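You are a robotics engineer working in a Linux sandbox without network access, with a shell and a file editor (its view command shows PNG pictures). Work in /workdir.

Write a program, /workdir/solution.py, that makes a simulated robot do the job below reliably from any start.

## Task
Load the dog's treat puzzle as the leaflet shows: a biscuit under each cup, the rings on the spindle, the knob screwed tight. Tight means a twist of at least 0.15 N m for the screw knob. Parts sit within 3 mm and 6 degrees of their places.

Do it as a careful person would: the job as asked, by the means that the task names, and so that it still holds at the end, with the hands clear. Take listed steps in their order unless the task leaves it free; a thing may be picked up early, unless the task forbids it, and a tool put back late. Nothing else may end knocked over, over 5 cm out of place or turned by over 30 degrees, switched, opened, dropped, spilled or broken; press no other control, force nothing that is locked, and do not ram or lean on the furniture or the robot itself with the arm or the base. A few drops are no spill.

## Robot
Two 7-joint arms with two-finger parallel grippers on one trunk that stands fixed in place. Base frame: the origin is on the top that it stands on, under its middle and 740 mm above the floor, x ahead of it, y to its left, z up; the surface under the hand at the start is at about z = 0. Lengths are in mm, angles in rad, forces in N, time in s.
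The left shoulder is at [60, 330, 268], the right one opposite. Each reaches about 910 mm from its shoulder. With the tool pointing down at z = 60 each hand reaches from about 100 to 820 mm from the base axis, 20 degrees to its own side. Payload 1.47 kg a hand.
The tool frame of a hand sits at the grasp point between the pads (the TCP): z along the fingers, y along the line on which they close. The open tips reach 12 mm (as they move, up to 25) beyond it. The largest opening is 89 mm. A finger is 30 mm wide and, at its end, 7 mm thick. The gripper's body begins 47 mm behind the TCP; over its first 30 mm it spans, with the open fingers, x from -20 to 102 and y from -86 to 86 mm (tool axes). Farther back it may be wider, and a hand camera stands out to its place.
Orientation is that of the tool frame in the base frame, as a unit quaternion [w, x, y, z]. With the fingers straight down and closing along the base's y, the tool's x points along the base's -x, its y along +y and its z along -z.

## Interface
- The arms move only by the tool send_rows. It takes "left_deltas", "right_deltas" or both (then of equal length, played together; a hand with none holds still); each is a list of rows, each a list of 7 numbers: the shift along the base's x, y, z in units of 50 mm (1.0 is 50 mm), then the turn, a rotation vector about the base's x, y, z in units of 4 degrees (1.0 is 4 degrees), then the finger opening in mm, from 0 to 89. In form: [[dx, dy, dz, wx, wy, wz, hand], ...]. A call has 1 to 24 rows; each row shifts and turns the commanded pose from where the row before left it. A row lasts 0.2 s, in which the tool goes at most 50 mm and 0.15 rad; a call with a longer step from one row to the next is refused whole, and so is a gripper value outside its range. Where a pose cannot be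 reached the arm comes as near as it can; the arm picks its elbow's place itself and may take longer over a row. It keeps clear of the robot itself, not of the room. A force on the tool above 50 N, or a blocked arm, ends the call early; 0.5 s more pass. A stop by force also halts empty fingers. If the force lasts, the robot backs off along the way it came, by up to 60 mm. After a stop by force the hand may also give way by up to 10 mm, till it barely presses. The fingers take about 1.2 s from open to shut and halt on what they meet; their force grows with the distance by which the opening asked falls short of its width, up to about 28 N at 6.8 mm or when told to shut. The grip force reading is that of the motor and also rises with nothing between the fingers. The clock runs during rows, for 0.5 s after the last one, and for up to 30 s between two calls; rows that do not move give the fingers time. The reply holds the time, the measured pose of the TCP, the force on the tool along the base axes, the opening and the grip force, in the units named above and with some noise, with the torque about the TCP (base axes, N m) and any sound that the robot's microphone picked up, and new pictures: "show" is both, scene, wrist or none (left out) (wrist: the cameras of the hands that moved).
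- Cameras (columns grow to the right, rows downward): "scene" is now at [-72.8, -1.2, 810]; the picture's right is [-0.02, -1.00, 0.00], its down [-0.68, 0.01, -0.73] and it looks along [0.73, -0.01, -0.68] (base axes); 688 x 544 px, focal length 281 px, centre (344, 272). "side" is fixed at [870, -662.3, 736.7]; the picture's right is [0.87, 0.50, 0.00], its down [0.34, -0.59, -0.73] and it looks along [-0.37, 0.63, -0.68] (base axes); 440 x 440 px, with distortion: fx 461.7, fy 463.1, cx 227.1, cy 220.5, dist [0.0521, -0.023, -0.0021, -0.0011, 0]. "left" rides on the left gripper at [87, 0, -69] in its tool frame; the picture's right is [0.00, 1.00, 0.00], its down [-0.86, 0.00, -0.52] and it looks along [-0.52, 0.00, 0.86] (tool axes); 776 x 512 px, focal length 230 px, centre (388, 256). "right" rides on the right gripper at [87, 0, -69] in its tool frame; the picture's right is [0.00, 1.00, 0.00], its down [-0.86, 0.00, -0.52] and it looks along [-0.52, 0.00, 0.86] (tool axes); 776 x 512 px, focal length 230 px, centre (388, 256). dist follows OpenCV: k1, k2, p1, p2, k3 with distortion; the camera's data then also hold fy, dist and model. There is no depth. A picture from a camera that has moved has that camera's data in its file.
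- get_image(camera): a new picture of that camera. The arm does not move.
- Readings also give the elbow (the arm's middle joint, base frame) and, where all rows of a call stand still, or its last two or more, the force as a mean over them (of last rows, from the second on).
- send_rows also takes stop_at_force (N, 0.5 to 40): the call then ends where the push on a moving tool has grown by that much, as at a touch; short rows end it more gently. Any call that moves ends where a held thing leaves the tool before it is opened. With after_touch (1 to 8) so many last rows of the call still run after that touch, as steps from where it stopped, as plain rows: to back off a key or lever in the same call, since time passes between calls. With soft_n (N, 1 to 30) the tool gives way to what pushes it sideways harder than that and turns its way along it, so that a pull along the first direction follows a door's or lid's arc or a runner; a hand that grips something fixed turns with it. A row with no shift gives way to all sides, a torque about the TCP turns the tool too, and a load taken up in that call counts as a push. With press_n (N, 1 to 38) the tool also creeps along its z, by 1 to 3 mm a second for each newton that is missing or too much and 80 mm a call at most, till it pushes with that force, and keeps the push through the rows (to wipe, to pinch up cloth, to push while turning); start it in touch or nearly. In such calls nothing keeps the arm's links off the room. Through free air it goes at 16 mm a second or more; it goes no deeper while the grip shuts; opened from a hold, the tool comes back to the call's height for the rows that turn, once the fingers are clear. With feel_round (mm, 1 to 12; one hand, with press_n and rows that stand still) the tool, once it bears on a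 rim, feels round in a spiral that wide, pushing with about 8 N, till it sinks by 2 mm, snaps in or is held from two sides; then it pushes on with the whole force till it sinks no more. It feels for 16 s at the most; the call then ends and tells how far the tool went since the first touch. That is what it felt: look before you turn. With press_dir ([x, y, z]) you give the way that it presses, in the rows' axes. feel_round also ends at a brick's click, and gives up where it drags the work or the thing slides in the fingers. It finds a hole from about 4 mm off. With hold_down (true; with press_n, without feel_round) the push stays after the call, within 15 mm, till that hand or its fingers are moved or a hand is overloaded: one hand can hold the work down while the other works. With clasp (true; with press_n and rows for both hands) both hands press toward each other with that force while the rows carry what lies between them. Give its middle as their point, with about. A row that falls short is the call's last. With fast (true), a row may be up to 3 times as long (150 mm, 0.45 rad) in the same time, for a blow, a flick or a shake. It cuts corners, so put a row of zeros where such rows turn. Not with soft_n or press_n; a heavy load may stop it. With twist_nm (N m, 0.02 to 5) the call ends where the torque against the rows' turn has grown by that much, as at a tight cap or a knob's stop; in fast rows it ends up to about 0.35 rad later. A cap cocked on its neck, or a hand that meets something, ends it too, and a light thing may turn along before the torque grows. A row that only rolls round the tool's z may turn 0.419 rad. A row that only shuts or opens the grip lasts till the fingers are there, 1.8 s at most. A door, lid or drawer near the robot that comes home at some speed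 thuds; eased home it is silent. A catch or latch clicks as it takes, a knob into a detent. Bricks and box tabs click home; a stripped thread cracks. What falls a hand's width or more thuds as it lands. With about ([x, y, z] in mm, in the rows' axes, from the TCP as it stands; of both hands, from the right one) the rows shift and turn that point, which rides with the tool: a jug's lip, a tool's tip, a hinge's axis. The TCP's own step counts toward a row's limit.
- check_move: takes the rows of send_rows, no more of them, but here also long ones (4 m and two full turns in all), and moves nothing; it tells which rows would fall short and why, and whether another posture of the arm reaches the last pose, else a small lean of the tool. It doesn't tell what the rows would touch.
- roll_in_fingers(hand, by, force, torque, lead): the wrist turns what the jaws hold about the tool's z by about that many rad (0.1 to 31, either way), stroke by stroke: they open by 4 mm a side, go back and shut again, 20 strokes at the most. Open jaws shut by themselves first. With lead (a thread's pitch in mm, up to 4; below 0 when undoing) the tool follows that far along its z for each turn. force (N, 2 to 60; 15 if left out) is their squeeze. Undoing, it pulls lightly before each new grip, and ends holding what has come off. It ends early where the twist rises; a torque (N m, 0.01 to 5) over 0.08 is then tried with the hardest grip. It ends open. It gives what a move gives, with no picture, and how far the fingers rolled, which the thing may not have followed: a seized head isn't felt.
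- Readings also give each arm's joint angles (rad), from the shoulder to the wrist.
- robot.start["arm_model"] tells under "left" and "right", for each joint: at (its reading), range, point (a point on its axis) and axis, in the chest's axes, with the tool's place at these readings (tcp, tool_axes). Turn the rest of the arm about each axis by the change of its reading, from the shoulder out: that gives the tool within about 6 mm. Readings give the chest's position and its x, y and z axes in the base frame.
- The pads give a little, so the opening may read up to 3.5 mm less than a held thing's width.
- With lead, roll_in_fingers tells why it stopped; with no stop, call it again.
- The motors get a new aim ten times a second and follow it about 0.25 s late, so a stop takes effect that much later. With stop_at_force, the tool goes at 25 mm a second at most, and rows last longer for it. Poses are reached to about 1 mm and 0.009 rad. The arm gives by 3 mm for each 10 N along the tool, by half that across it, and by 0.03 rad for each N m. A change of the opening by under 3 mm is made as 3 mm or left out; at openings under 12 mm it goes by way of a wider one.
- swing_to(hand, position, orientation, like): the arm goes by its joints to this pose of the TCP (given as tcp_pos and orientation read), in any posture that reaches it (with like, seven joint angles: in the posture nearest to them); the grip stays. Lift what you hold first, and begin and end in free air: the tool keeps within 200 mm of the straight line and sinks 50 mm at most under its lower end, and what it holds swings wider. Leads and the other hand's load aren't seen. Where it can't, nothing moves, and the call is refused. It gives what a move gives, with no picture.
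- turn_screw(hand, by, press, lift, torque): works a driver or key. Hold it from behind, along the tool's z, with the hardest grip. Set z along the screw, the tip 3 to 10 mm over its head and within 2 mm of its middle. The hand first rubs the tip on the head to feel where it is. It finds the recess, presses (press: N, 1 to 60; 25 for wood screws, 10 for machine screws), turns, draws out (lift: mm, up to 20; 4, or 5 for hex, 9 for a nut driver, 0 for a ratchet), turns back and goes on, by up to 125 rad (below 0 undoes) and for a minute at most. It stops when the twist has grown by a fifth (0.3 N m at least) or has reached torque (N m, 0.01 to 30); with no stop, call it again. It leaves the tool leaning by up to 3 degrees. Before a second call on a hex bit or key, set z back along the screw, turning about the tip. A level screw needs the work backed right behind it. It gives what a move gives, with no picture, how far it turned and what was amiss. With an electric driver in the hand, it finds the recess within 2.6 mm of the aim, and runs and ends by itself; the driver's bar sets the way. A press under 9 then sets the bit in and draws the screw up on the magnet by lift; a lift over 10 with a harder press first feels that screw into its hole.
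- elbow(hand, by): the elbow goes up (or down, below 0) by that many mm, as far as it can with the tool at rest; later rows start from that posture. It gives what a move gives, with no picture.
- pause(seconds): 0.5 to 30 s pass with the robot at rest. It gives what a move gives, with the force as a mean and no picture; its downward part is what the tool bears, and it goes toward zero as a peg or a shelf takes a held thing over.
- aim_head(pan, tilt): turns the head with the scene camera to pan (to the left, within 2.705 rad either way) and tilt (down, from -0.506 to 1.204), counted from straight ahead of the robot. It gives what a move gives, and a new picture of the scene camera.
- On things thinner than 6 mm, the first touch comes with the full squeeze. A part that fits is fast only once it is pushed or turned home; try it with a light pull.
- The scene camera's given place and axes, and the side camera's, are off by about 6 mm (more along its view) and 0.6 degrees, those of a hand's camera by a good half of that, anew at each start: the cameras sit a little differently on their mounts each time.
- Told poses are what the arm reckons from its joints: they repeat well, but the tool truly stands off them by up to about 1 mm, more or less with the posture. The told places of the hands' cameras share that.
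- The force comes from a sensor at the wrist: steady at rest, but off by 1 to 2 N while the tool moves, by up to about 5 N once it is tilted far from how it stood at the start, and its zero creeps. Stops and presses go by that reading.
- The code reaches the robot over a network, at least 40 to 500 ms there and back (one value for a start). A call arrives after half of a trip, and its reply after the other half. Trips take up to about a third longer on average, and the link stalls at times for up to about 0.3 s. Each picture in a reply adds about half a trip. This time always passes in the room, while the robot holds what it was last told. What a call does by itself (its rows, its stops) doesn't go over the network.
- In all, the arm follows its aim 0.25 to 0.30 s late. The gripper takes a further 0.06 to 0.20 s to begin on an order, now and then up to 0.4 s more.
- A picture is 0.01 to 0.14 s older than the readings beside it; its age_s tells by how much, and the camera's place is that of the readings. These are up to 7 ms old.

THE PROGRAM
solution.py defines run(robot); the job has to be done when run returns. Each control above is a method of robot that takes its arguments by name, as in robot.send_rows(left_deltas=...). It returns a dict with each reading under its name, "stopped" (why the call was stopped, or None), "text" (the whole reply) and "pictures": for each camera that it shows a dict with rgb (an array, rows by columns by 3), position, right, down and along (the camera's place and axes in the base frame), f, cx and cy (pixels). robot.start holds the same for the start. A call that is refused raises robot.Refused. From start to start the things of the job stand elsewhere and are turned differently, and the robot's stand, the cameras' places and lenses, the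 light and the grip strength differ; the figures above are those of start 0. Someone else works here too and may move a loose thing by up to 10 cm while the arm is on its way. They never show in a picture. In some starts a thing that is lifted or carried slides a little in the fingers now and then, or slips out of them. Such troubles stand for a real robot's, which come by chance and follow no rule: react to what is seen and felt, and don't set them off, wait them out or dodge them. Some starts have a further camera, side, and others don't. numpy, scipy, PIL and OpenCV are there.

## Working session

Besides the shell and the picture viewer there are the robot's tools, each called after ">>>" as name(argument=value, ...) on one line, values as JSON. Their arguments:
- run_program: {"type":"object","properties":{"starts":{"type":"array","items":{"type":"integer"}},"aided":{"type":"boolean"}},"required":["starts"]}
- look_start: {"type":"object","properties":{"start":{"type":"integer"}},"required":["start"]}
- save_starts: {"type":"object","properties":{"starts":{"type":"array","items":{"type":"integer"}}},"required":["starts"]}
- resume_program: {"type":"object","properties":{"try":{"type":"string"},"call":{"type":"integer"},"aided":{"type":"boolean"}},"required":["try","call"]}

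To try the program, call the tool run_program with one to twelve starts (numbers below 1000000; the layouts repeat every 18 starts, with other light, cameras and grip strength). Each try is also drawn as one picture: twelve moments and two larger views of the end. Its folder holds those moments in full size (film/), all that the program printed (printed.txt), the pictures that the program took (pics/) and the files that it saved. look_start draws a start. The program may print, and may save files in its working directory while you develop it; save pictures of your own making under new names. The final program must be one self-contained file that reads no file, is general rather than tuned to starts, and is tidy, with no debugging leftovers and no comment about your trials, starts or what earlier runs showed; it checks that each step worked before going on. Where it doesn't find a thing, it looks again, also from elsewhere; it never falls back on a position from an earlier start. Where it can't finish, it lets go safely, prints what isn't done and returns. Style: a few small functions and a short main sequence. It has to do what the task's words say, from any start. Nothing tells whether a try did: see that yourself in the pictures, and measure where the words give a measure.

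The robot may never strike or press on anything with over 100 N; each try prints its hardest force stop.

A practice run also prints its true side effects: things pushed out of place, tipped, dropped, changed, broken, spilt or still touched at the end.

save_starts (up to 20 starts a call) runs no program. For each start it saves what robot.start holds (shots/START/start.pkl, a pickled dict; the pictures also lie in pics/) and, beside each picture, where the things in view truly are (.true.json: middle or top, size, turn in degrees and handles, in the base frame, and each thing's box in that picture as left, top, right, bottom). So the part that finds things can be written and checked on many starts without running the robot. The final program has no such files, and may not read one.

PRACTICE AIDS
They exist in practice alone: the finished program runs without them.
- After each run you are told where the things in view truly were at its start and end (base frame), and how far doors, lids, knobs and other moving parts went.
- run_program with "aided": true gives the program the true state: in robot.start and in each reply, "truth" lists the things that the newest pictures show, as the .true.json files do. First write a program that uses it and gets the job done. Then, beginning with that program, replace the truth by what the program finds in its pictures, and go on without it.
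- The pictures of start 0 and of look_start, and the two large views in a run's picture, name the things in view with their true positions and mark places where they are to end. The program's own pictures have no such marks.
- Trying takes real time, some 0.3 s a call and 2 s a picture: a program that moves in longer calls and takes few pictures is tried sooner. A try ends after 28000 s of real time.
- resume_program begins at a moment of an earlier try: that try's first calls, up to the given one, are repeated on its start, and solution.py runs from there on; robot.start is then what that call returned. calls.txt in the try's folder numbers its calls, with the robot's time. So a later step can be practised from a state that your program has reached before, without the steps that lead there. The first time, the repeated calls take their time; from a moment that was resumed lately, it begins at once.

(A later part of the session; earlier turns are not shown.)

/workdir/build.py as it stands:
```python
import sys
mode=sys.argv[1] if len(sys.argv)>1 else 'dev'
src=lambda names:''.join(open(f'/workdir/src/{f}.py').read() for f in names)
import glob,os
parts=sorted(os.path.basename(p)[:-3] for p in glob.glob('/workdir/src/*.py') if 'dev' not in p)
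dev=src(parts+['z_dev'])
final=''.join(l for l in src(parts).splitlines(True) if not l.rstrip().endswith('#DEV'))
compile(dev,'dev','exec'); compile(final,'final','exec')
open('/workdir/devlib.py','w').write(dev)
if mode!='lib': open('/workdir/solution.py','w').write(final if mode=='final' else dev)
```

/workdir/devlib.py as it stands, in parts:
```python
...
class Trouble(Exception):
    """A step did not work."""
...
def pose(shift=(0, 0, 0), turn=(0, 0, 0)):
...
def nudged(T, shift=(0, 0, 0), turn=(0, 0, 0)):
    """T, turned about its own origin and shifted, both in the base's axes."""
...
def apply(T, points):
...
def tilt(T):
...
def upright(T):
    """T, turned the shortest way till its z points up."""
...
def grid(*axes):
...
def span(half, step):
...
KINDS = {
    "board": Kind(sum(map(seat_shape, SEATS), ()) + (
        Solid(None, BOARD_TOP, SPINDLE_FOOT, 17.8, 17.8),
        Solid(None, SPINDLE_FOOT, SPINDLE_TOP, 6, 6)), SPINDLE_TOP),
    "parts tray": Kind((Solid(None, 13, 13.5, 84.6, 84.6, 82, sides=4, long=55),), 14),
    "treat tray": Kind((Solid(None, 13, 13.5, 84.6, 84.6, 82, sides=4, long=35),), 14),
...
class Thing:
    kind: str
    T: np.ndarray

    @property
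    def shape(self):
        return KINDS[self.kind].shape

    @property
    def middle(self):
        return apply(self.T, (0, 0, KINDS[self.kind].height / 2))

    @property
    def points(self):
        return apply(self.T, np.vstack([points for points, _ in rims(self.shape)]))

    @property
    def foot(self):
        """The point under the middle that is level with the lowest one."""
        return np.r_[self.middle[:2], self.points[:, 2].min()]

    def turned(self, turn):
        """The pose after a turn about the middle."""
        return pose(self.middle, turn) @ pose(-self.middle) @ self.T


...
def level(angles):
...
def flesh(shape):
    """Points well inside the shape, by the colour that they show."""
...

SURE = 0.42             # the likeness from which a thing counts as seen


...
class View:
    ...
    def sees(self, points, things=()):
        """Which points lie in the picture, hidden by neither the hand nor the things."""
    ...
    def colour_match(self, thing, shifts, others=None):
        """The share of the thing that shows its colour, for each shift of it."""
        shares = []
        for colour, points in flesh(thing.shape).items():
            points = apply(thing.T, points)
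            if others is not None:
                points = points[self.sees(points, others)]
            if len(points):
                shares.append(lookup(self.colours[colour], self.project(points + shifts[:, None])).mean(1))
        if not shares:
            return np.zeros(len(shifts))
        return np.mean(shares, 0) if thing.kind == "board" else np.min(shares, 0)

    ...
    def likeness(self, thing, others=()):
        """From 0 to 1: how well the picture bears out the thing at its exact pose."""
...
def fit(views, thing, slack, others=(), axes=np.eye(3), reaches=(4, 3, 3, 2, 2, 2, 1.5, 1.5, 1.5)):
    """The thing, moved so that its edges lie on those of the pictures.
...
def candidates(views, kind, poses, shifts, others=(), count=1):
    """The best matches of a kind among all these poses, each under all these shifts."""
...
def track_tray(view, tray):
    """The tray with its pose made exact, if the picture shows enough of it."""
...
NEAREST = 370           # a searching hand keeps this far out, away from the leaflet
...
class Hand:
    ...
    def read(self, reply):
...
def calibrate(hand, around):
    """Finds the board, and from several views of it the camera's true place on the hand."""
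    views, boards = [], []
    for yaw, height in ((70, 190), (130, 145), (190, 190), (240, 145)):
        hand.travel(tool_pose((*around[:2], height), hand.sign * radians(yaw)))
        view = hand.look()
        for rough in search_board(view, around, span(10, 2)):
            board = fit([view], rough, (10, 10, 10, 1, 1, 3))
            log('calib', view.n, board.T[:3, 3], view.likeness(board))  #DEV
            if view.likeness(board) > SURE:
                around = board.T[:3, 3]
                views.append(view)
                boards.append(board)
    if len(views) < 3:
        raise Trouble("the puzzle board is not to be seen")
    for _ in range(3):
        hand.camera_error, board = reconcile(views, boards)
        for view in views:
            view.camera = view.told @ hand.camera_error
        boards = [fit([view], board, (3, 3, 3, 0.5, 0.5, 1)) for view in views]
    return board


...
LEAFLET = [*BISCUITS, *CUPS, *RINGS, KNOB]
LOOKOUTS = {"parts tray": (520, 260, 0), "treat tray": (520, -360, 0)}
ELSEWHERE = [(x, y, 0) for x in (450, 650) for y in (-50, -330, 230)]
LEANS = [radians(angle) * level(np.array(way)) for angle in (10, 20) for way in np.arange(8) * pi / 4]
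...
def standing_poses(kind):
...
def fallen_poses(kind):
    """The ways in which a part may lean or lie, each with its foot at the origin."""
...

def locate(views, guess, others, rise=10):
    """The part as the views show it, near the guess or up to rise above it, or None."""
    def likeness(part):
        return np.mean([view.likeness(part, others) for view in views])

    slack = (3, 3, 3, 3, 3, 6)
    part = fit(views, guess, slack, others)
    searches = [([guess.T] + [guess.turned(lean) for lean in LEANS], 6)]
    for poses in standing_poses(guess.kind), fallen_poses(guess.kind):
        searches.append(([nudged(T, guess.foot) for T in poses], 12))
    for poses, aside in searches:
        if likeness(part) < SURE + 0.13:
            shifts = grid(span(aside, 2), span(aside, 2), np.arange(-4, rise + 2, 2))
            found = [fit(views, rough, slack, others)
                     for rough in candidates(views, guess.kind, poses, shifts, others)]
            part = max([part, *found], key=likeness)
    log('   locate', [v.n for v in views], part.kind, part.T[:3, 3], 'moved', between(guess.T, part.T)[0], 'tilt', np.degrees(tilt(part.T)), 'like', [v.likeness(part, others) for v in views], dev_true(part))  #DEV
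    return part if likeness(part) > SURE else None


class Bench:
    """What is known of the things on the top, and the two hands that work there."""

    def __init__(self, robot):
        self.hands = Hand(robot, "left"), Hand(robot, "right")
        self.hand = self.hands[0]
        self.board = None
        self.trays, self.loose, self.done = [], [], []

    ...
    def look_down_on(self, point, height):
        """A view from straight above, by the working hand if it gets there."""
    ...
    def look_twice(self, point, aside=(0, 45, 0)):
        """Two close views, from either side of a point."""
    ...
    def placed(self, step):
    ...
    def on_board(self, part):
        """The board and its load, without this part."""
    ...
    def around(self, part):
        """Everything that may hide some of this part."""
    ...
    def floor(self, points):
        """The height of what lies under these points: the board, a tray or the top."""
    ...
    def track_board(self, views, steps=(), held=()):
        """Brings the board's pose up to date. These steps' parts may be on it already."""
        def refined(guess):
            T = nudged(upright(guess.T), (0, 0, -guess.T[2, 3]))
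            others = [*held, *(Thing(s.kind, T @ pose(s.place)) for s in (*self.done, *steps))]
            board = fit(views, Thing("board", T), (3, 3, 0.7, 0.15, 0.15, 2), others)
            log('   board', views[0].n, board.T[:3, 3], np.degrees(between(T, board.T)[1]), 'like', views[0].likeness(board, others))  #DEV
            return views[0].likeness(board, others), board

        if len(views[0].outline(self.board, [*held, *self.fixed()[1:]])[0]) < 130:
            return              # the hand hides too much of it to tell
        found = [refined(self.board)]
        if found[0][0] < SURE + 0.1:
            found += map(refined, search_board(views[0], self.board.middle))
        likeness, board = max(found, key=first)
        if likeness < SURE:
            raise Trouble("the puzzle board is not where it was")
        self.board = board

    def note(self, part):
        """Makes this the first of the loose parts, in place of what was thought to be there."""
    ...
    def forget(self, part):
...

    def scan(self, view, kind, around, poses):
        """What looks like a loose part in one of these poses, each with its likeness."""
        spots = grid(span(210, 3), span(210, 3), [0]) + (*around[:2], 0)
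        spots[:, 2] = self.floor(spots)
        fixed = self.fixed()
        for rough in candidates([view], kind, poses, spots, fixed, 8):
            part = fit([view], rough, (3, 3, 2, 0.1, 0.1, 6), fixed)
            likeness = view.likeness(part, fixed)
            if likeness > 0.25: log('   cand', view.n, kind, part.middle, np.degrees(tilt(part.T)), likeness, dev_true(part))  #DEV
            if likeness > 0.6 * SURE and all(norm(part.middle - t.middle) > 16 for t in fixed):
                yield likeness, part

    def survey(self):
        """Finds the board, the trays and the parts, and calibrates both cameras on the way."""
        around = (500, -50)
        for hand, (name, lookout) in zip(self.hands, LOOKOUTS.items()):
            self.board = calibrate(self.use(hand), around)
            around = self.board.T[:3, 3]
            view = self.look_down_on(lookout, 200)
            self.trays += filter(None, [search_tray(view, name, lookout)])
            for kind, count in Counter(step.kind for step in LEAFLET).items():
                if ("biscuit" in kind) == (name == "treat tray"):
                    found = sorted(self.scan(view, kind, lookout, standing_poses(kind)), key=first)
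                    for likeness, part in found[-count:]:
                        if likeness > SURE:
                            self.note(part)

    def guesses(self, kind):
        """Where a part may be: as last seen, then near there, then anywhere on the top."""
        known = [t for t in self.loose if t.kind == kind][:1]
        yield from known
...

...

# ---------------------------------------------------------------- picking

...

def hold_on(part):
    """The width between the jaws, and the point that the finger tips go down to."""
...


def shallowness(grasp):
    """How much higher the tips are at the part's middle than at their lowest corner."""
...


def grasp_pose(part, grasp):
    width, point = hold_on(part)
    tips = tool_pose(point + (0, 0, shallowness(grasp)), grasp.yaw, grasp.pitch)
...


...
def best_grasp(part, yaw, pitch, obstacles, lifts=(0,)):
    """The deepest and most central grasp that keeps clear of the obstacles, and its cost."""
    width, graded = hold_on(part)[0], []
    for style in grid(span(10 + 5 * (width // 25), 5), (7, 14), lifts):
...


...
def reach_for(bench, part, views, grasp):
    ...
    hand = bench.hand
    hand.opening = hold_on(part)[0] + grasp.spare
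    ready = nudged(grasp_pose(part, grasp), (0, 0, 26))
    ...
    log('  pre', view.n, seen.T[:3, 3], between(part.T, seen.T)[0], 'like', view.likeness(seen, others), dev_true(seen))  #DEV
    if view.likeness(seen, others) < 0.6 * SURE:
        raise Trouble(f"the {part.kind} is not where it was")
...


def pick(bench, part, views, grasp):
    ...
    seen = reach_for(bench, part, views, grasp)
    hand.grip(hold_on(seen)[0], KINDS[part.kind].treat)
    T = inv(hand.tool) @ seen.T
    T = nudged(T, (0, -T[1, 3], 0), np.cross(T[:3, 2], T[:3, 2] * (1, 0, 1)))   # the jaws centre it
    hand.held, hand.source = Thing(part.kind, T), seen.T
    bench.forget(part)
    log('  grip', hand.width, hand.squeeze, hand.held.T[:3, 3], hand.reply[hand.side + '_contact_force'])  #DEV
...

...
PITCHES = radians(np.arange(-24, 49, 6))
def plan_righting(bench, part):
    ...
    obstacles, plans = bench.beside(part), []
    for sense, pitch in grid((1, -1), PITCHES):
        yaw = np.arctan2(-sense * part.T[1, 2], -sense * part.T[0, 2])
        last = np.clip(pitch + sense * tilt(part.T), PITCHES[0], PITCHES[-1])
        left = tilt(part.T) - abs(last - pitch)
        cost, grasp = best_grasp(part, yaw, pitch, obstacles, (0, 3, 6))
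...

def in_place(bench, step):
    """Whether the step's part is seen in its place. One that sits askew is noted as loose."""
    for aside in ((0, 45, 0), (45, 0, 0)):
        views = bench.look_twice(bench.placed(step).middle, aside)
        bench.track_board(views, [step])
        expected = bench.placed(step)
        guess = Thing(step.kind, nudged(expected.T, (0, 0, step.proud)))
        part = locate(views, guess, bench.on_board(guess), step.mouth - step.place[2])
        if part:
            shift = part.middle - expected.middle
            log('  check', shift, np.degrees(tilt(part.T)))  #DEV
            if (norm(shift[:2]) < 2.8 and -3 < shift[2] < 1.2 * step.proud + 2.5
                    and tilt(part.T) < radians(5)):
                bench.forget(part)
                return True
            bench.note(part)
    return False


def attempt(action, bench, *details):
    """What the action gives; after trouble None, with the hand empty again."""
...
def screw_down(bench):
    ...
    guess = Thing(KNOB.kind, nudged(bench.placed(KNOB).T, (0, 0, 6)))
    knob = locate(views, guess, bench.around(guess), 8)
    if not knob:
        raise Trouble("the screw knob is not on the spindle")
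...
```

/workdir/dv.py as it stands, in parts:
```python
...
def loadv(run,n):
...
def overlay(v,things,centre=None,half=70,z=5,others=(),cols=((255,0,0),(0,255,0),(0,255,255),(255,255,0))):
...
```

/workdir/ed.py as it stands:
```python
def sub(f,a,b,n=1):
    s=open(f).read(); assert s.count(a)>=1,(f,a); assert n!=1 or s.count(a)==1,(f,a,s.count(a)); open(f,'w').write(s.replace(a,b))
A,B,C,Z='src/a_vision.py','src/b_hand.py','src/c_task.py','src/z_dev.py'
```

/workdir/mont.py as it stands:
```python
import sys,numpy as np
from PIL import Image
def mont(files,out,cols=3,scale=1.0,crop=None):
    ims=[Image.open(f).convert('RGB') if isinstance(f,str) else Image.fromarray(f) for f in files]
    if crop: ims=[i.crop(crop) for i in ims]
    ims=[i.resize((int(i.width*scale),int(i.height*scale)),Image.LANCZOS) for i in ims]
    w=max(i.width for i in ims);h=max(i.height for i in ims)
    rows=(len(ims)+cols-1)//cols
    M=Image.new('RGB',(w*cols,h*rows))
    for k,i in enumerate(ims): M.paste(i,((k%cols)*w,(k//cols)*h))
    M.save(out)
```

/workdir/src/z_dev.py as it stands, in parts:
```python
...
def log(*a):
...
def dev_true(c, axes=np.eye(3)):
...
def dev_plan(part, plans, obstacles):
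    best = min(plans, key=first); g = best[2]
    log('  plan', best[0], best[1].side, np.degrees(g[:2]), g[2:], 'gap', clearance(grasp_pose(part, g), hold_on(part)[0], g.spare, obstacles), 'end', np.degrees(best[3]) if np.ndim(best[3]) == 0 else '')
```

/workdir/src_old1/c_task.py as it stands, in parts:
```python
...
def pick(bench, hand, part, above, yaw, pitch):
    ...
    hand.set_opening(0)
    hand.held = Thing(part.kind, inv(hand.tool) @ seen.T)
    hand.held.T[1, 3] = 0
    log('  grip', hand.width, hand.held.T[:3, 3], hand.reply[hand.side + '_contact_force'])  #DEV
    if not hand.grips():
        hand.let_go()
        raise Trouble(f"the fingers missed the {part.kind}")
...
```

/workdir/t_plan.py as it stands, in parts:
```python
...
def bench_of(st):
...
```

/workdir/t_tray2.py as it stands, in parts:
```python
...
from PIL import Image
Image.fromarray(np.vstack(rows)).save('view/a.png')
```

```bash
cd /workdir && awk '/TROUBLE/{p=1} p' runs/019_start5/log.txt | grep -vE "board v|tray v|squeeze|held v|off \[|TRUTH.* 0$" | head -30 | cut -c1-190; echo; awk '/TROUBLE the red/{p=1} p' runs/019_start9/log.txt | grep -vE "board v|tray v|squeeze|held v|off \[|TRUTH.* 0$" | head -28 | cut -c1-190; echo;  awk '/TROUBLE the yellow/{p=1} p' runs/019_start9/log.txt | grep -vE "board v|tray v|squeeze|held v|off \[|TRUTH.* 0$" | head -48 | cut -c1-190
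```

```text
TROUBLE the marrow biscuit has slipped out [502.56 -147.84 51.37]
   locate (v14 v15) marrow biscuit [600.89 -47.35 28.54] moved [-0.15 2.12 8.33] tilt 87.44 like (0.47 0.47) TRUE [-66.88 -145.68 -18.98] tilt 0
  check [9.83 2.14 -1.23] 87.44
   locate (v16 v17) marrow biscuit [603.92 -42.13 30.33] moved [2.60 7.45 9.92] tilt 89.86 like (0.21 0.27) TRUE [-63.40 -141.50 -20.35] tilt 0
STEP marrow biscuit (-98 42 20.60) 1 t 129.00 j1 (0.53 0.94)
   locate (v18 v19) marrow biscuit [600.99 -46.87 29.02] moved [0.10 0.48 0.48] tilt 86.36 like (0.40 0.51) TRUE [-66.97 -145.88 -19.65] tilt 0
  plan 28.98 right [178.56 -12.00] (-10.00 14.00 6.00) gap -1.48 end 48.00
  pre v20 [600.90 -46.98 28.41] [-0.09 -0.11 -0.61] like 0.12 TRUE [-66.87 -145.67 -19.04] tilt 0
TROUBLE the marrow biscuit is not where it was [606.45 -47.06 81.12]
   locate (v21 v22) marrow biscuit [601.62 -47.88 32.01] moved [0.71 1.44 11.94] tilt 88.32 like (0.43 0.40) TRUE [-67.62 -145.33 -22.31] tilt 0
   locate (v23 v24) marrow biscuit [609.33 -56.24 21.90] moved [8.03 -6.64 1.45] tilt 0.39 like (0.23 0.17) TRUE [-65.39 -136.79 -21.90] tilt 0
STEP marrow biscuit (-98 42 20.60) 2 t 156.60 j1 (0.53 0.94)
   locate (v25 v26) marrow biscuit [601.09 -46.99 29.04] moved [0.10 -0.12 0.02] tilt 86.02 like (0.43 0.49) TRUE [-67.04 -145.36 -19.73] tilt 0
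  plan 28.90 right [176.29 -12.00] (-10.00 14.00 6.00) gap -1.48 end 48.00
  pre v27 [601.04 -47.07 28.33] [-0.05 -0.08 -0.71] like 0.13 TRUE [-66.98 -145.03 -19.02] tilt 0
TROUBLE the marrow biscuit is not where it was [605.81 -47.65 79.54]
   locate (v28 v29) marrow biscuit [601.57 -48.76 31.11] moved [0.40 0.55 10.84] tilt 88.26 like (0.39 0.40) TRUE [-67.57 -144.24 -21.42] tilt 0
   locate (v30 v31) marrow biscuit [601.51 -37.64 20.79] moved [0.50 11.86 0.52] tilt 0.66 like (0.33 0.17) TRUE [-57.48 -155.25 -20.79] tilt 0
STEP marrow biscuit (-98 42 20.60) 3 t 184.20 j1 (0.53 0.95)
   locate (v32 v33) marrow biscuit [600.72 -46.94 28.55] moved [-0.37 0.06 -0.48] tilt 86.24 like (0.44 0.48) TRUE [-66.65 -145.15 -19.21] tilt 0
  plan 30.28 right [174.75 -12.00] (-10.00 14.00 6.00) gap -1.71 end 48.00
  pre v34 [600.58 -46.95 27.94] [-0.13 -0.01 -0.62] like 0.08 TRUE [-66.47 -144.69 -18.59] tilt 0
TROUBLE the marrow biscuit is not where it was [606.61 -46.91 79.99]
   locate (v35 v36) marrow biscuit [603.33 -44.67 29.33] moved [2.26 4.70 9.19] tilt 88.40 like (0.35 0.31) TRUE [-67.82 -143.04 -19.61] tilt 0
   locate (v37 v38) marrow biscuit [603.46 -41.78 26.06] moved [2.32 7.68 5.71] tilt 90.31 like (0.30 0.24) TRUE [-63.47 -142.06 -16.01] tilt 0
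STEP marrow biscuit (-98 42 20.60) 4 t 213.80 j1 (0.53 0.94)
   locate (v39 v40) marrow biscuit [602.00 -47.73 35.54] moved [1.29 -0.79 6.99] tilt 89.62 like (0.43 0.49) TRUE [-67.73 -147.57 -25.61] tilt 0
  plan 12.18 right [-166.69 -12.00] (-10.00 14.00 3.00) gap 1.69 end 48.00
  pre v41 [601.88 -47.67 35.15] [-0.13 0.06 -0.39] like 0.11 TRUE [-67.61 -147.62 -25.22] tilt 0
TROUBLE the marrow biscuit is not where it was [606.95 -46.79 83.44]

TROUBLE the red cup has slipped out [488.60 -195.86 70.67]
   TRUTH red puzzle cup (481.00 -177.00 48.00) -140.00 62
   TRUTH marrow biscuit (370.00 -119.00 31.00) 82.00 180
   TRUTH marrow biscuit (564.00 -150.00 31.00) 123.00 180
   locate (v48 v49) red cup [574.03 -136.09 48.05] moved [9.99 13.90 27.60] tilt 114.78 like (0.17 0.22) TRUE [-92.83 -42.75 -17.99] tilt 90
   locate (v50 v51) red cup [559.69 -141.70 25.32] moved [-4.28 8.20 4.50] tilt 29.99 like (0.21 0.21) TRUE [-95.02 -62.26 -26.10] tilt 90
STEP red cup (-98 42 20.60) 1 t 358.10 j1 (0.25 0.68)
   locate (v52 v53) red cup [471.73 -205.92 33.13] moved [-5.70 -37.53 12.53] tilt 90.74 like (0.33 0.26) TRUE [-0.35 -17.63 -12.82] tilt 90
   cand v54 red cup [467.57 -197.49 24.48] 0.00 0.27 TRUE [8.43 -2.51 -4.48] tilt 90
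   cand v54 red cup [471.08 -198.83 19.15] 115.00 0.54 TRUE [4.92 -1.17 0.85] tilt 90
   cand v54 red cup [495.80 -198.53 29.96] 30.00 0.48 TRUE [-19.80 -1.47 -9.96] tilt 90
   locate (v55 v56) red cup [452.63 -196.64 17.57] moved [2.32 -4.26 -11.72] tilt 89.22 like (0.67 0.58) TRUE [-0.27 0.74 2.10] tilt 90
  plan 85.78 right [170.16 -24.00] (-10.00 14.00 6.00) gap -5.69 end 48.00
  pre v57 [453.17 -196.53 18.83] [0.54 0.12 1.26] like 0.59 TRUE [-0.81 0.63 0.84] tilt 90
   stop stopped in row 17 (right hand): the force on the tool changed by as much as was asked; the [467.90 -198.06 47.67] (0.10 0.10 1.40)
TROUBLE the fingers met something beside the red cup [467.90 -198.06 47.67]
   TRUTH red puzzle cup (476.00 -200.00 20.00) 80.00 90
   TRUTH marrow biscuit (370.00 -119.00 31.00) 82.00 180
   TRUTH marrow biscuit (564.00 -150.00 31.00) 123.00 180
   locate (v58 v59) red cup [573.83 -136.23 48.12] moved [9.86 13.89 27.50] tilt 115.29 like (0.15 0.20) TRUE [-93.54 -42.50 -17.86] tilt 90
   locate (v60 v61) red cup [569.45 -173.18 46.10] moved [5.38 -23.12 25.15] tilt 115.59 like (0.26 0.26) TRUE [-99.23 -47.68 -15.74] tilt 90
STEP red cup (-98 42 20.60) 2 t 405.80 j1 (0.25 0.67)
   locate (v62 v63) red cup [453.05 -196.52 17.85] moved [0.42 0.12 0.28] tilt 88.71 like (0.66 0.60) TRUE [-0.69 0.64 1.61] tilt 90
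  plan 84.83 right [170.12 -18.00] (-10.00 14.00 6.00) gap -5.81 end 48.00
  pre v64 [453.34 -196.49 18.54] [0.29 0.03 0.70] like 0.60 TRUE [-0.98 0.63 0.91] tilt 90
   stop stopped in row 17 (right hand): the force on the tool changed by as much as was asked; the [464.80 -197.56 47.27] (-0.30 -0.10 1.50)
TROUBLE the fingers met something beside the red cup [464.80 -197.56 47.27]
   TRUTH red puzzle cup (476.00 -200.00 20.00) 80.00 90

TROUBLE the yellow cup has slipped out [488.21 191.58 61.09]
   TRUTH red puzzle cup (476.00 -200.00 20.00) 80.00 90
   TRUTH marrow biscuit (370.00 -119.00 31.00) 82.00 180
   TRUTH marrow biscuit (564.00 -150.00 31.00) 123.00 180
   locate (v107 v108) yellow cup [351.34 -126.76 40.58] moved [-18.82 -7.53 20.49] tilt 114.32 like (0.31 0.37) TRUE [146.31 353.53 -2.69] tilt 0
   locate (v109 v110) yellow cup [375.78 -148.13 30.20] moved [5.76 -28.89 10.04] tilt 91.45 like (0.43 0.42) TRUE [138.21 346.66 -1.59] tilt 0
  check [10.81 -5.48 -14.57] 91.45
STEP yellow cup (98 42 20.60) 1 t 661.90 j1 (0.69 0.24)
   locate (v111 v112) yellow cup [375.84 -143.48 23.80] moved [0.06 4.65 -6.40] tilt 95.60 like (0.40 0.52) TRUE [140.16 341.78 6.54] tilt 0
  plan 225.64 right [-97.22 -18.00] (-15.00 14.00 6.00) gap -9.21 end 48.00
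  pre v113 [375.94 -143.43 23.22] [0.10 0.05 -0.57] like 0.16 TRUE [140.18 341.72 7.12] tilt 0
TROUBLE the yellow cup is not where it was [376.13 -138.51 68.60]
   TRUTH red puzzle cup (476.00 -200.00 20.00) 80.00 90
   TRUTH marrow biscuit (370.00 -119.00 31.00) 82.00 180
   TRUTH marrow biscuit (564.00 -150.00 31.00) 123.00 180
   locate (v114 v115) yellow cup [356.40 -116.44 46.24] moved [-14.04 3.10 25.52] tilt 113.77 like (0.41 0.30) TRUE [141.44 332.57 -8.56] tilt 0
   locate (v116 v117) yellow cup [370.60 -134.26 46.02] moved [0.25 -14.73 25.05] tilt 113.65 like (0.41 0.43) TRUE [142.83 334.99 -8.39] tilt 0
STEP yellow cup (98 42 20.60) 2 t 698.80 j1 (0.12 0.62)
   locate (v118 v119) yellow cup [378.90 -141.86 37.21] moved [3.06 1.61 13.41] tilt 105.79 like (0.43 0.54) TRUE [136.59 341.04 -2.68] tilt 0
  plan 43.38 right [-98.74 0.00] (-15.00 14.00 6.00) gap -2.62 end 48.00
  pre v120 [379.01 -141.75 37.49] [0.11 0.11 0.28] like 0.25 TRUE [136.45 340.93 -2.96] tilt 0
  grip 35.20 2.20 [0.21 0.00 15.77] (-3.00 0.50 7.60)
TROUBLE the fingers missed the yellow cup [378.50 -141.96 53.27]
   TRUTH red puzzle cup (476.00 -200.00 20.00) 80.00 90
   TRUTH marrow biscuit (372.00 -118.00 31.00) 83.00 180
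   TRUTH marrow biscuit (564.00 -150.00 31.00) 123.00 180
   locate (v121 v122) yellow cup [368.65 -134.41 47.35] moved [-1.86 -14.77 26.44] tilt 118.42 like (0.36 0.42) TRUE [156.19 336.13 -7.92] tilt 0
   locate (v123 v124) yellow cup [367.71 -116.69 12.04] moved [-2.70 2.89 -8.88] tilt 19.69 like (0.35 0.44) TRUE [146.45 345.17 -6.63] tilt 0
STEP yellow cup (98 42 20.60) 3 t 737.80 j1 (0.12 0.52)
   locate (v125 v126) yellow cup [381.42 -103.30 48.60] moved [-0.38 15.51 28.00] tilt 113.83 like (0.33 0.37) TRUE [137.37 347.26 -10.91] tilt 0
   cand v127 yellow cup [385.16 -124.53 44.95] 0.00 0.36 TRUE [133.84 346.53 -16.95] tilt 0
   cand v127 yellow cup [362.45 -121.18 45.11] 0.00 0.30 TRUE [156.55 343.18 -17.11] tilt 0
   cand v127 yellow cup [372.83 -98.91 44.17] 0.00 0.37 TRUE [146.17 320.91 -16.17] tilt 0
   cand v127 yellow cup [244.36 89.72 23.42] 0.00 0.29 TRUE [274.64 132.28 4.58] tilt 0
   cand v127 yellow cup [260.99 -130.29 24.70] 0.00 0.27 TRUE [258.01 352.29 3.30] tilt 0
   cand v127 yellow cup [367.70 -112.92 39.27] 115.00 0.40 TRUE [151.30 334.92 -11.27] tilt 0
   cand v127 yellow cup [383.74 -105.57 48.69] 60.00 0.41 TRUE [135.26 327.57 -20.69] tilt 0
   cand v127 yellow cup [387.24 -129.23 39.71] 115.00 0.41 TRUE [131.76 351.23 -11.71] tilt 0
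   cand v127 yellow cup [373.05 -126.96 50.81] 30.00 0.41 TRUE [145.95 348.96 -22.81] tilt 0
   cand v127 yellow cup [230.47 86.71 28.97] 60.00 0.33 TRUE [288.53 135.29 -0.97] tilt 0
   cand v127 yellow cup [258.37 -132.47 31.06] 30.00 0.37 TRUE [260.63 354.47 -3.06] tilt 0
   cand v127 yellow cup [352.85 -131.49 39.56] 115.00 0.29 TRUE [166.15 353.49 -11.56] tilt 0
   cand v127 yellow cup [232.20 -139.59 23.84] 180.00 0.33 TRUE [286.80 361.59 4.16] tilt 0
   locate (v128 v129) yellow cup [382.95 -102.07 50.43] moved [0.10 5.85 0.58] tilt 112.37 like (0.31 0.36) TRUE [135.94 346.27 -13.30] tilt 0
   locate (v130 v131) yellow cup [353.73 -115.09 44.73] moved [-19.34 23.87 14.70] tilt 114.28 like (0.51 0.32) TRUE [146.84 348.89 -6.86] tilt 0
   locate (v132 v133) yellow cup [366.48 -133.75 43.35] moved [-16.68 -7.40 6.66] tilt 113.98 like (0.31 0.36) TRUE [142.15 336.43 -5.59] tilt 0
   cand v134 yellow cup [519.27 222.30 29.87] 0.01 0.85 TRUE [-0.27 -0.30 -1.87] tilt 0
   cand v134 yellow cup [518.99 222.25 27.89] 179.99 0.67 TRUE [0.01 -0.25 0.11] tilt 0
```

```bash
cd /workdir && cat > t_like.py <<'E'
import re,glob,sys,numpy as np,collections
R=collections.defaultdict(list)
for pat in sys.argv[1:]:
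  for f in glob.glob(f'runs/{pat}/log.txt'):
    for l in open(f):
        m=re.match(r'   locate \((v\d+) v\d+\) (.*?) \[.*tilt ([\d.]+) like \(([\d.]+) ([\d.]+)\) TRUE \[(.*?)\] tilt (\d+)',l)
        if not m: continue
        d=np.linalg.norm(list(map(float,m[6].split()))); t=float(m[3]); tt=float(m[7]); k=m[2]
        if 'cup' in k: k='cup'
        same=abs(t-tt)<12 or (k in('marrow biscuit','ring biscuit','chew ring') and abs(180-t-tt)<12)
        cls=('fallen ' if t>12 else 'upright ')+('true' if d<7 and same else 'wrongpose' if d<16 else 'phantom')
        R[k,cls].append((round((float(m[4])+float(m[5]))/2,2),f.split('/')[1][4:]+m[1]))
for k in sorted(R):
    v=sorted(R[k]); print(k,len(v),v[:4] if 'true' in k[1] else v[::-1][:4], np.median([x[0] for x in v]))
E
python3 t_like.py '019_*' '017_*'
```

```text
('chew ring', 'upright true') 48 [(0.71, 'start12v98'), (0.72, 'start22v98'), (0.72, 'start25v101'), (0.74, 'start11v107')] 0.815
('cup', 'fallen phantom') 48 [(0.48, 'start9v118'), (0.46, 'start9v111'), (0.42, 'start9v130'), (0.42, 'start9v116')] 0.26
('cup', 'fallen true') 12 [(0.57, 'start5v152'), (0.61, 'start9v83'), (0.61, 'start9v97'), (0.62, 'start9v55')] 0.625
('cup', 'upright phantom') 15 [(0.32, 'start5v150'), (0.29, 'start5v186'), (0.29, 'start5v148'), (0.28, 'start5v126')] 0.23
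('cup', 'upright true') 166 [(0.61, 'start16v51'), (0.61, 'start9v191'), (0.62, 'start16v123'), (0.62, 'start16v71')] 0.72
('marrow biscuit', 'fallen phantom') 32 [(0.48, 'start5v95'), (0.48, 'start5v46'), (0.47, 'start5v14'), (0.46, 'start5v88')] 0.43
('marrow biscuit', 'upright phantom') 27 [(0.28, 'start5v14'), (0.25, 'start5v30'), (0.2, 'start5v23'), (0.0, 'start5v98')] 0.0
('marrow biscuit', 'upright true') 107 [(0.64, 'start16v25'), (0.64, 'start16v41'), (0.64, 'start25v25'), (0.65, 'start12v24')] 0.74
('ring biscuit', 'upright true') 48 [(0.72, 'start8v73'), (0.73, 'start12v76'), (0.75, 'start2v76'), (0.76, 'start10v76')] 0.79
('screw knob', 'upright true') 47 [(0.61, 'start0v118'), (0.61, 'start22v105'), (0.62, 'start8v104'), (0.63, 'start0v120')] 0.68
```

```bash
cd /workdir && awk '/TROUBLE/{p=1} p' runs/019_start12/log.txt | grep -vE "board v|tray v|squeeze|held v|off \[|TRUTH.* 0$" | head -34 | cut -c1-170; cat > t_a.py <<'E'
from dv import *
import glob
ims=[]
for run,ns in (('019_start12',range(14,45)),('019_start5',(14,15))):
  for n in ns:
    v=loadv(run,n)
    for t in v.truth:
        if 'marrow' in t['name'] and 60<t.get('tilt',0)<120:
            c=np.array(t['centre'])
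            if v.sees(c[None])[0] and norm(v.camera[:3,3]-c)<300:
                g=Thing('marrow biscuit',pose(c-(0,0,10)))
                poses=[nudged(T,g.foot) for T in fallen_poses(g.kind)]
                r=candidates([v],g.kind,poses,grid(span(4,1),span(4,1),[0]))
                if not r: print(n,'none'); continue
                p=fit([v],r[0],(3,3,1,3,3,6))
                print(run,n,c,round(np.degrees(tilt(p.T))),round(v.likeness(p),2),v.colour_match(p,np.zeros((1,3))))
                ims.append(overlay(v,[p],half=28,z=5))
mont(ims[:15],'view/a.png',cols=5)
E
python3 build.py lib; python3 t_a.py
```

```text
TROUBLE the marrow biscuit has slipped out [543.44 -174.94 111.72]
   TRUTH marrow biscuit (563.00 -244.00 10.00) -17.00 90
   locate (v14 v15) marrow biscuit [436.91 -79.37 32.23] moved [0.40 0.83 11.54] tilt 90.19 like (0.35 0.40) TRUE [123.34 -168.86 -22.20] tilt 90
   locate (v16 v17) marrow biscuit [446.75 -82.16 28.72] moved [10.18 -1.76 7.91] tilt 90.80 like (0.43 0.25) TRUE [126.11 -173.42 -18.59] tilt 90
STEP marrow biscuit (-98 42 20.60) 1 t 127.40 j1 (0.20 1.20)
   locate (v18 v19) marrow biscuit [565.14 -166.62 21.03] moved [0.52 0.05 0.43] tilt 0.39 like (0.00 0.00) TRUE [4.82 -79.43 -21.03] tilt 90
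   cand v20 marrow biscuit [622.35 -334.34 13.63] 0.00 0.74 TRUE [-0.35 0.34 0.37] tilt 0
   cand v20 marrow biscuit [549.34 -345.28 13.78] 0.00 0.37 TRUE [62.66 -37.72 0.22] tilt 0
   cand v20 marrow biscuit [543.78 -360.30 17.97] 60.00 0.43 TRUE [68.22 -22.70 -3.97] tilt 0
   cand v20 marrow biscuit [622.97 -328.38 17.01] 30.00 0.43 TRUE [-0.97 -5.62 -3.01] tilt 0
   cand v20 marrow biscuit [614.18 -376.68 16.57] 30.00 0.45 TRUE [-2.18 -6.32 -2.57] tilt 0
   cand v20 marrow biscuit [547.81 -339.56 17.09] 30.00 0.39 TRUE [74.19 5.56 -3.09] tilt 0
   cand v20 marrow biscuit [451.56 -85.23 33.33] 60.00 0.54 TRUE [118.44 -160.77 -23.33] tilt 90
   cand v20 marrow biscuit [476.98 -63.97 33.82] 60.00 0.52 TRUE [93.02 -182.03 -23.82] tilt 90
   cand v20 marrow biscuit [481.42 -85.29 34.42] 30.00 0.28 TRUE [88.58 -160.71 -24.42] tilt 90
   locate (v21 v22) marrow biscuit [622.27 -333.88 4.04] moved [-0.07 0.46 0.41] tilt 0.26 like (0.77 0.77) TRUE [-0.31 -0.14 -0.04] tilt 0
  plan 0.30 right [220.00 0.00] (0.00 14.00 0.00) gap 14.41 end 
  pre v23 [622.38 -333.87 3.98] [0.06 -0.01 -0.04] like 0.64 TRUE [-0.38 -0.13 0.02] tilt 0
  grip 19.60 5.00 [0.38 0.00 35.74] (-0.30 -0.40 0.10)
   stop stopped in row 10 (right hand): the force on the tool changed by as much as was asked; the [436.84 -80.24 56.72] (-0.50 -0.30 0.10)
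  insert gap 0.25 [-0.74 -0.08 -0.25] (-0.50 -0.30 0.10) 19.60 4.70
   locate (v26 v27) marrow biscuit [437.38 -79.90 21.18] moved [1.01 0.44 0.28] tilt 0.22 like (0.66 0.70) TRUE [-0.37 -0.13 -0.18] tilt 0
  check [1.01 0.49 0.28] 0.22
DONE marrow biscuit
STEP marrow biscuit (98 42 20.60) 0 t 182.10 j1 (0.20 0.70)
   locate (v28 v29) marrow biscuit [612.85 -383.05 4.54] moved [-0.19 -0.03 0.05] tilt 0.47 like (0.78 0.78) TRUE [-0.92 0.01 -0.54] tilt 0
  plan 0.31 right [170.00 0.00] (0.00 14.00 0.00) gap 11.25 end 
  pre v30 [612.85 -382.92 3.98] [-0.07 0.08 -0.52] like 0.68 TRUE [-0.85 -0.09 0.02] tilt 0
  grip 19.60 5.00 [0.25 0.00 34.94] (-0.30 -0.10 0.30)
TROUBLE the marrow biscuit has slipped out [570.74 -260.04 47.32]
   TRUTH marrow biscuit (504.00 -226.00 10.00) -17.00 90
   TRUTH marrow biscuit (625.00 -224.00 10.00) 108.00 90
   locate (v31 v32) marrow biscuit [621.28 -9.83 23.81] moved [1.95 -0.31 3.01] tilt 0.98 like (0.00 0.00) TRUE [-184.20 -70.03 -2.81] tilt 0
   locate (v33 v34) marrow biscuit [621.63 -7.96 27.16] moved [2.48 1.69 6.27] tilt 5.80 like (0.00 0.00) TRUE [-183.70 -71.65 -6.11] tilt 0
019_start12 14 [ 570. -246.   10.] 91 0.62 [0.91]
019_start12 16 [ 570. -246.   10.] 92 0.63 [0.92]
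019_start12 18 [ 570. -246.   10.] 91 0.39 [0.49]
019_start12 19 [ 570. -246.   10.] 91 0.65 [0.85]
019_start12 21 [ 570. -246.   10.] 90 0.21 [0.26]
22 none
23 none
019_start12 24 [ 570. -246.   10.] 89 0.68 [0.99]
019_start12 25 [ 570. -246.   10.] 89 0.65 [1.]
019_start12 26 [ 570. -246.   10.] 91 0.6 [0.91]
29 none
019_start12 30 [ 570. -246.   10.] 90 0.51 [0.73]
35 none
35 none
36 none
36 none
37 none
39 none
40 none
019_start12 42 [ 625. -224.   10.] 89 0.11 [0.14]
019_start12 43 [ 625. -224.   10.] 90 0.06 [0.08]
```

View /workdir/view/a.png

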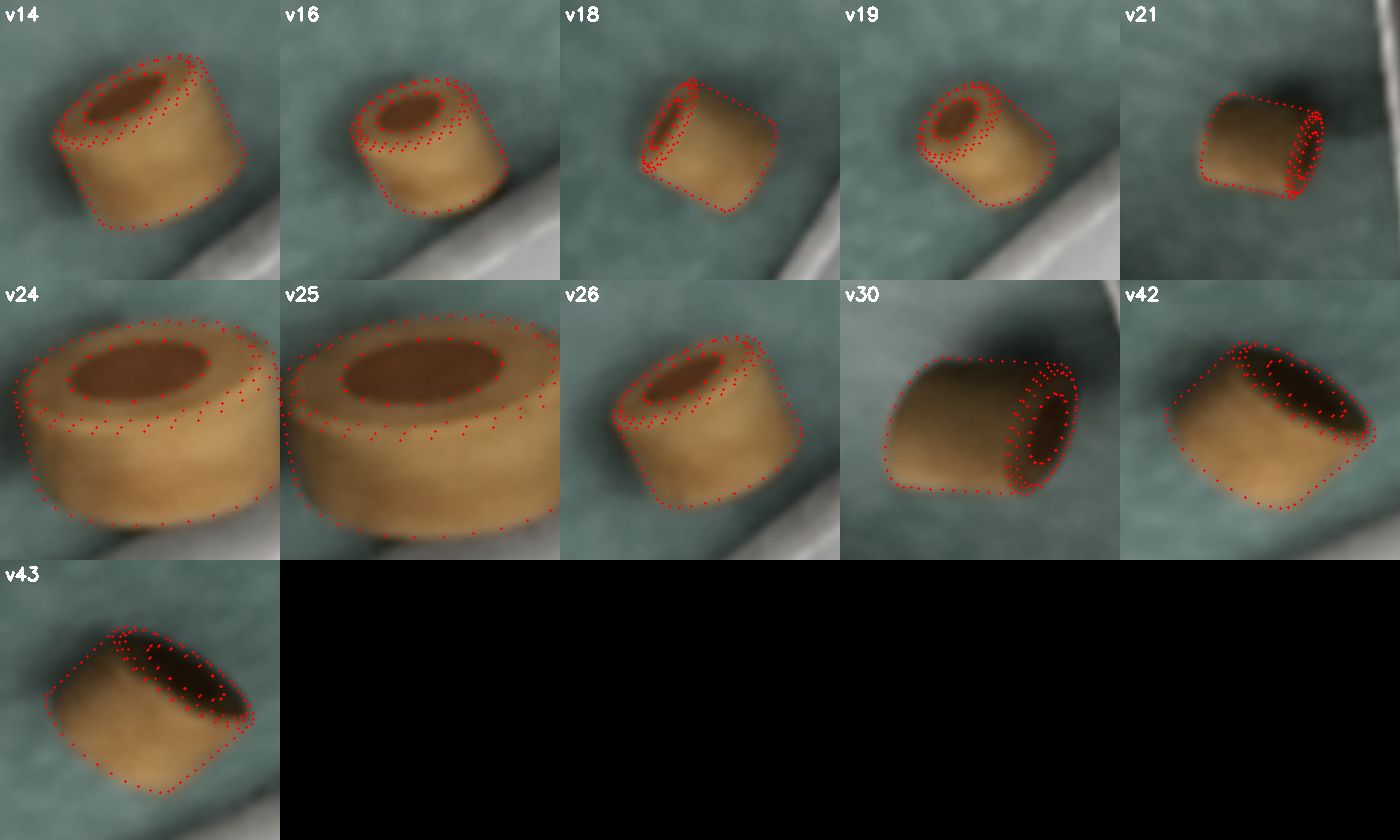

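```bash
cd /workdir && python3 - <<'E'
from ed import *
sub(A,'''SURE = 0.42             # the likeness from which a thing counts as seen
''','''LIKELY, SURE = 0.45, 0.57       # grades of likeness between a picture and a thing
''')
sub(A,'''        for colour, points in flesh(thing.shape).items():
''','''        for colour, points in flesh(thing.shape[:1] if thing.lies else thing.shape).items():
''')
sub(A,'''    @property
    def points(self):''','''    @property
    def lies(self):
        return tilt(self.T) > radians(40)

    @property
    def points(self):''')
sub(B,'view.likeness(board) > SURE','view.likeness(board) > LIKELY')
s=open(C).read()
a=s.index('def locate('); b=s.index('class Bench')
s=s[:a]+'''def locate(views, guess, others, rise):
    """The likeness and the pose of the best match near the guess, or up to rise above it."""
    def graded(rough):
        part = fit(views, rough, (3, 3, 3, 3, 3, 6), others)
        return np.mean([view.likeness(part, others) for view in views]), part

    searches = [([guess.T] + [guess.turned(lean) for lean in LEANS], 6)]
    for poses in standing_poses(guess.kind), fallen_poses(guess.kind):
        searches.append(([nudged(T, guess.foot) for T in poses], 12))
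    found = [graded(guess)]
    for poses, aside in searches:
        if max(found, key=first)[0] < SURE:
            shifts = grid(span(aside, 2), span(aside, 2), np.arange(-4, rise + 2, 2))
            found += map(graded, candidates(views, guess.kind, poses, shifts, others))
    like, part = max(found, key=first); log('   locate', [v.n for v in views], part.kind, part.middle, 'moved', part.middle - guess.middle, 'tilt', np.degrees(tilt(part.T)), 'like', like, dev_true(part))  #DEV
    return max(found, key=first)


'''+s[b:]
a=s.index('    def scan(self'); b=s.index('    def survey')
s=s[:a]+'''    def inspect(self, guess, views, others, rise=10):
        """The part that the views show near the guess, or None. In doubt it adds two more."""
        likeness, part = locate(views, guess, others, rise)
        if likeness < SURE:
            views += self.look_twice(guess.middle, (45, 0, 0))
            likeness, part = locate(views, guess, others, rise)
        return part if likeness > LIKELY else None

    def scan(self, view, kind, around, poses):
        """What looks like a part not yet known, in one of these poses, with its likeness."""
        spots = grid(span(210, 3), span(210, 3), [0]) + (*around[:2], 0)
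        spots = spots[spots[:, 0] > NEAREST - 40]
        spots[:, 2] = self.floor(spots)
        fixed = self.fixed()
        for rough in candidates([view], kind, poses, spots, fixed, 12):
            part = fit([view], rough, (3, 3, 2, 0.1, 0.1, 6), fixed)
            likeness = view.likeness(part, fixed)
            if likeness > 0.3 and all(norm(part.middle - t.middle) > 16 for t in fixed + self.loose):
                log('   cand', view.n, kind, part.middle, np.degrees(tilt(part.T)), likeness, dev_true(part))  #DEV
                yield likeness, part

'''+s[b:]
a=s.index('    def guesses(self'); b=s.index('# ---------------------------------------------------------------- picking')
s=s[:a]+'''    def search(self, kind, around):
        """The few likeliest guesses at a part that has strayed from a point."""
        view = self.look_down_on(around, 200)
        found = [(norm((part.middle - around)[:2]) / 800 - likeness, part)
                 for poses in (standing_poses(kind), fallen_poses(kind))
                 for likeness, part in self.scan(view, kind, around, poses)]
        return [part for _, part in sorted(found, key=first)[:4]]

    def guesses(self, kind):
        """Where a part may be: as last seen, then near there, then anywhere on the top."""
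        for part in [t for t in self.loose if t.kind == kind]:
            yield part
            yield from self.search(kind, part.middle)
        for lookout in (*LOOKOUTS.values(), *ELSEWHERE):
            yield from self.search(kind, lookout)

    def find(self, kind):
        """A loose part of this kind, freshly seen from several sides, and these views."""
        for guess in self.guesses(kind):
            self.loose = [t for t in self.loose if t is not guess]
            views, others = self.look_twice(guess.middle), self.around(guess)
            part = self.inspect(guess, views, others)
            if part and all(norm(part.middle - t.middle) > 9 for t in self.fixed()[1:]):
                if tilt(part.T) < radians(6):
                    part = fit(views, Thing(kind, upright(part.T)), (3, 3, 3, 0.1, 0.1, 6), others)
                self.note(part)
                self.trays = [track_tray(views[0], tray) if norm(tray.middle - part.middle) < 200
                              else tray for tray in self.trays]
                return part, views
        raise Trouble(f"no {kind} is to be seen")


'''+s[b:]
a=s.index('def hold_on('); b=s.index('def shallowness')
s=s[:a]+'''def hold_on(part, yaw):
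    """The width between the jaws, and the point that the finger tips go down to."""
    kind = KINDS[part.kind]
    if not part.lies:
        return kind.width, apply(part.T, (0, 0, kind.hold))
    across, point = level(yaw + pi / 2), apply(part.T, (0, 0, part.shape[0].z1 / 2))
    extent = (part.points - point) @ across
    point += across * (extent.min() + extent.max()) / 2
    point[2] = max(point[2] - 14, part.foot[2] + 1.5)
    return np.ptp(extent), point


'''+s[b:]
a=s.index('def in_place('); b=s.index('def attempt(')
s=s[:a]+'''def in_place(bench, step):
    """Whether the step's part is seen in its place. One that sits askew is noted as loose."""
    views = bench.look_twice(bench.placed(step).middle)
    bench.track_board(views, [step])
    expected = bench.placed(step)
    guess = Thing(step.kind, nudged(expected.T, (0, 0, step.proud)))
    part = bench.inspect(guess, views, bench.on_board(guess), step.mouth - step.place[2])
    if not part:
        return False
    shift = part.middle - expected.middle
    log('  check', shift, np.degrees(tilt(part.T)))  #DEV
    if norm(shift[:2]) < 2.8 and -3 < shift[2] < 1.2 * step.proud + 2.5 and tilt(part.T) < radians(5):
        bench.forget(part)
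        return True
    bench.note(part)
    return False


'''+s[b:]
open(C,'w').write(s)
sub(C,'width, point = hold_on(part)','width, point = hold_on(part, grasp.yaw)')
sub(C,'width, graded = hold_on(part)[0], []','width, graded = hold_on(part, yaw)[0], []')
sub(C,'hold_on(part)[0] + grasp.spare','hold_on(part, grasp.yaw)[0] + grasp.spare')
sub(C,'hold_on(seen)[0]','hold_on(seen, grasp.yaw)[0]')
sub(Z,'hold_on(part)[0]','hold_on(part, g.yaw)[0]')
sub(C,'''    T = inv(hand.tool) @ seen.T
    T = nudged(T, (0, -T[1, 3], 0), np.cross(T[:3, 2], T[:3, 2] * (1, 0, 1)))   # the jaws centre it
    hand.held, hand.source = Thing(part.kind, T), seen.T
''','''    held = Thing(part.kind, inv(hand.tool) @ seen.T)
    axis = held.T[:3, 2]        # the jaws centre the part and square it up
    held.T = nudged(held.turned(np.cross(axis, axis * (1, 0, 1))), (0, -held.middle[1], 0))
    hand.held, hand.source = held, seen.T
''')
sub(C,'''    for sense, pitch in grid((1, -1), PITCHES):
        yaw = np.arctan2(-sense * part.T[1, 2], -sense * part.T[0, 2])
        last = np.clip(pitch + sense * tilt(part.T), PITCHES[0], PITCHES[-1])
''','''    along = np.arctan2(-part.T[1, 2], -part.T[0, 2])
    ways = [(along + pi * (sense < 0), pitch, sense) for sense, pitch in grid((1, -1), PITCHES)]
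    ways += [(along + pi / 2, 0, 0), (along - pi / 2, 0, 0)]      # by its ends, to get it free
    for yaw, pitch, sense in ways:
        last = np.clip(pitch + sense * tilt(part.T), PITCHES[0], PITCHES[-1])
''')
sub(C,'''        if found[0][0] < SURE + 0.1:''','''        if found[0][0] < SURE:''')
sub(C,'''        if likeness < SURE:
            raise Trouble("the puzzle board''','''        if likeness < LIKELY - 0.05:
            raise Trouble("the puzzle board''')
sub(C,'''                        if likeness > SURE:
                            self.note''','''                        if likeness > SURE:
                            self.note''')
sub(C,'view.likeness(seen, others) < 0.6 * SURE:','view.likeness(seen, others) < LIKELY - 0.2:')
sub(C,'''    knob = locate(views, guess, bench.around(guess), 8)
    if not knob:''','''    knob = bench.inspect(guess, views, bench.on_board(guess))
    if not knob or tilt(knob.T) > radians(10):''')
E
python3 build.py; grep -n "SURE\|LIKELY" src/*.py | cut -c1-140; cat > t_a.py <<'E'
from dv import *
from t_plan import bench_of
import time
for run,st,step,done,sets in (('019_start5',5,0,[],[(14,15,16,17),(21,22,23,24),(28,29,30,31)]),('019_start12',12,0,[],[(14,15,16,17)]),('019_start9',9,5,[0,1],[(107,108,109,110),(114,115,116,117),(121,122,123,124)])):
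    b=bench_of(st); b.done=[LEAFLET[i] for i in done]; step=LEAFLET[step]
    for ns in sets:
        vs=[loadv(run,n) for n in ns]
        b.track_board(vs[:2],[step])
        g=b.placed(step); t=time.process_time()
        for k in (2,4): locate(vs[:k],g,b.on_board(g),step.mouth-step.place[2])
        print(time.process_time()-t)
b=bench_of(12)
g=Thing('marrow biscuit',pose((566,-240,0)))
for ns in ((18,19),(21,22),(18,19,21,26)): locate([loadv('019_start12',n) for n in ns],g,[b.board],10)
g=Thing('marrow biscuit',pose((620,-220,0)))
for ns in ((42,43),): locate([loadv('019_start12',n) for n in ns],g,[b.board],10)
E
python3 t_a.py | grep -v "board"
```

```text
src/a_vision.py:257:LIKELY, SURE = 0.45, 0.57       # grades of likeness between a picture and a thing
src/b_hand.py:209:            if view.likeness(board) > LIKELY:
src/c_task.py:51:        if max(found, key=first)[0] < SURE:
src/c_task.py:137:        if found[0][0] < SURE:
src/c_task.py:140:        if likeness < LIKELY - 0.05:
src/c_task.py:163:        if likeness < SURE:
src/c_task.py:166:        return part if likeness > LIKELY else None
src/c_task.py:193:                        if likeness > SURE:
src/c_task.py:324:    if view.likeness(seen, others) < LIKELY - 0.2:
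   locate (14 15) marrow biscuit [603.09 -47.56 31.55] moved [2.03 1.90 1.34] tilt 60.79 like 0.56 
   locate (14 15 16 17) marrow biscuit [601.87 -47.98 27.05] moved [0.81 1.48 -3.17] tilt 90.70 like 0.48 
2.395582224
   locate (21 22) marrow biscuit [603.08 -47.39 31.49] moved [2.15 1.92 1.42] tilt 59.83 like 0.56 
   locate (21 22 23 24) marrow biscuit [601.75 -47.71 26.70] moved [0.82 1.60 -3.37] tilt 89.65 like 0.47 
2.5351640579999994
   locate (28 29) marrow biscuit [602.44 -47.41 30.42] moved [1.27 1.88 0.15] tilt 59.36 like 0.57 
   locate (28 29 30 31) marrow biscuit [603.15 -50.08 27.67] moved [1.97 -0.79 -2.60] tilt 95.74 like 0.51 
2.6585057039999995
   locate (14 15) marrow biscuit [437.44 -78.77 29.33] moved [0.93 1.44 -1.37] tilt 89.05 like 0.42 
   locate (14 15 16 17) marrow biscuit [437.96 -78.26 28.00] moved [1.45 1.95 -2.70] tilt 90.14 like 0.44 
2.4912987609999995
   locate (107 108) yellow cup [373.26 -131.17 37.28] moved [3.13 -11.89 -6.80] tilt 90.92 like 0.36 
   locate (107 108 109 110) yellow cup [380.80 -126.82 33.27] moved [10.67 -7.54 -10.81] tilt 93.33 like 0.37 
4.768832756000002
   locate (114 115) yellow cup [375.64 -120.04 35.81] moved [5.18 -0.54 -8.90] tilt 88.02 like 0.38 
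   locate (114 115 116 117) yellow cup [377.21 -109.83 31.47] moved [6.75 9.66 -13.25] tilt 91.96 like 0.32 
5.349539527000001
   locate (121 122) yellow cup [375.77 -120.58 34.98] moved [5.24 -1.01 -9.93] tilt 88.28 like 0.36 
   locate (121 122 123 124) yellow cup [377.27 -109.64 31.53] moved [6.74 9.93 -13.38] tilt 92.24 like 0.33 
5.30828215
   locate (18 19) marrow biscuit [570.36 -245.97 9.32] moved [4.36 -5.97 -0.68] tilt 90.98 like 0.57 
   locate (21 22) marrow biscuit [570.28 -244.89 9.34] moved [4.28 -4.89 -0.66] tilt 91.56 like 0.66 
   locate (18 19 21 26) marrow biscuit [570.57 -245.64 9.85] moved [4.57 -5.64 -0.15] tilt 91.06 like 0.60 
   locate (42 43) marrow biscuit [626.33 -224.01 9.46] moved [6.33 -4.01 -0.54] tilt 90.01 like 0.52 
```

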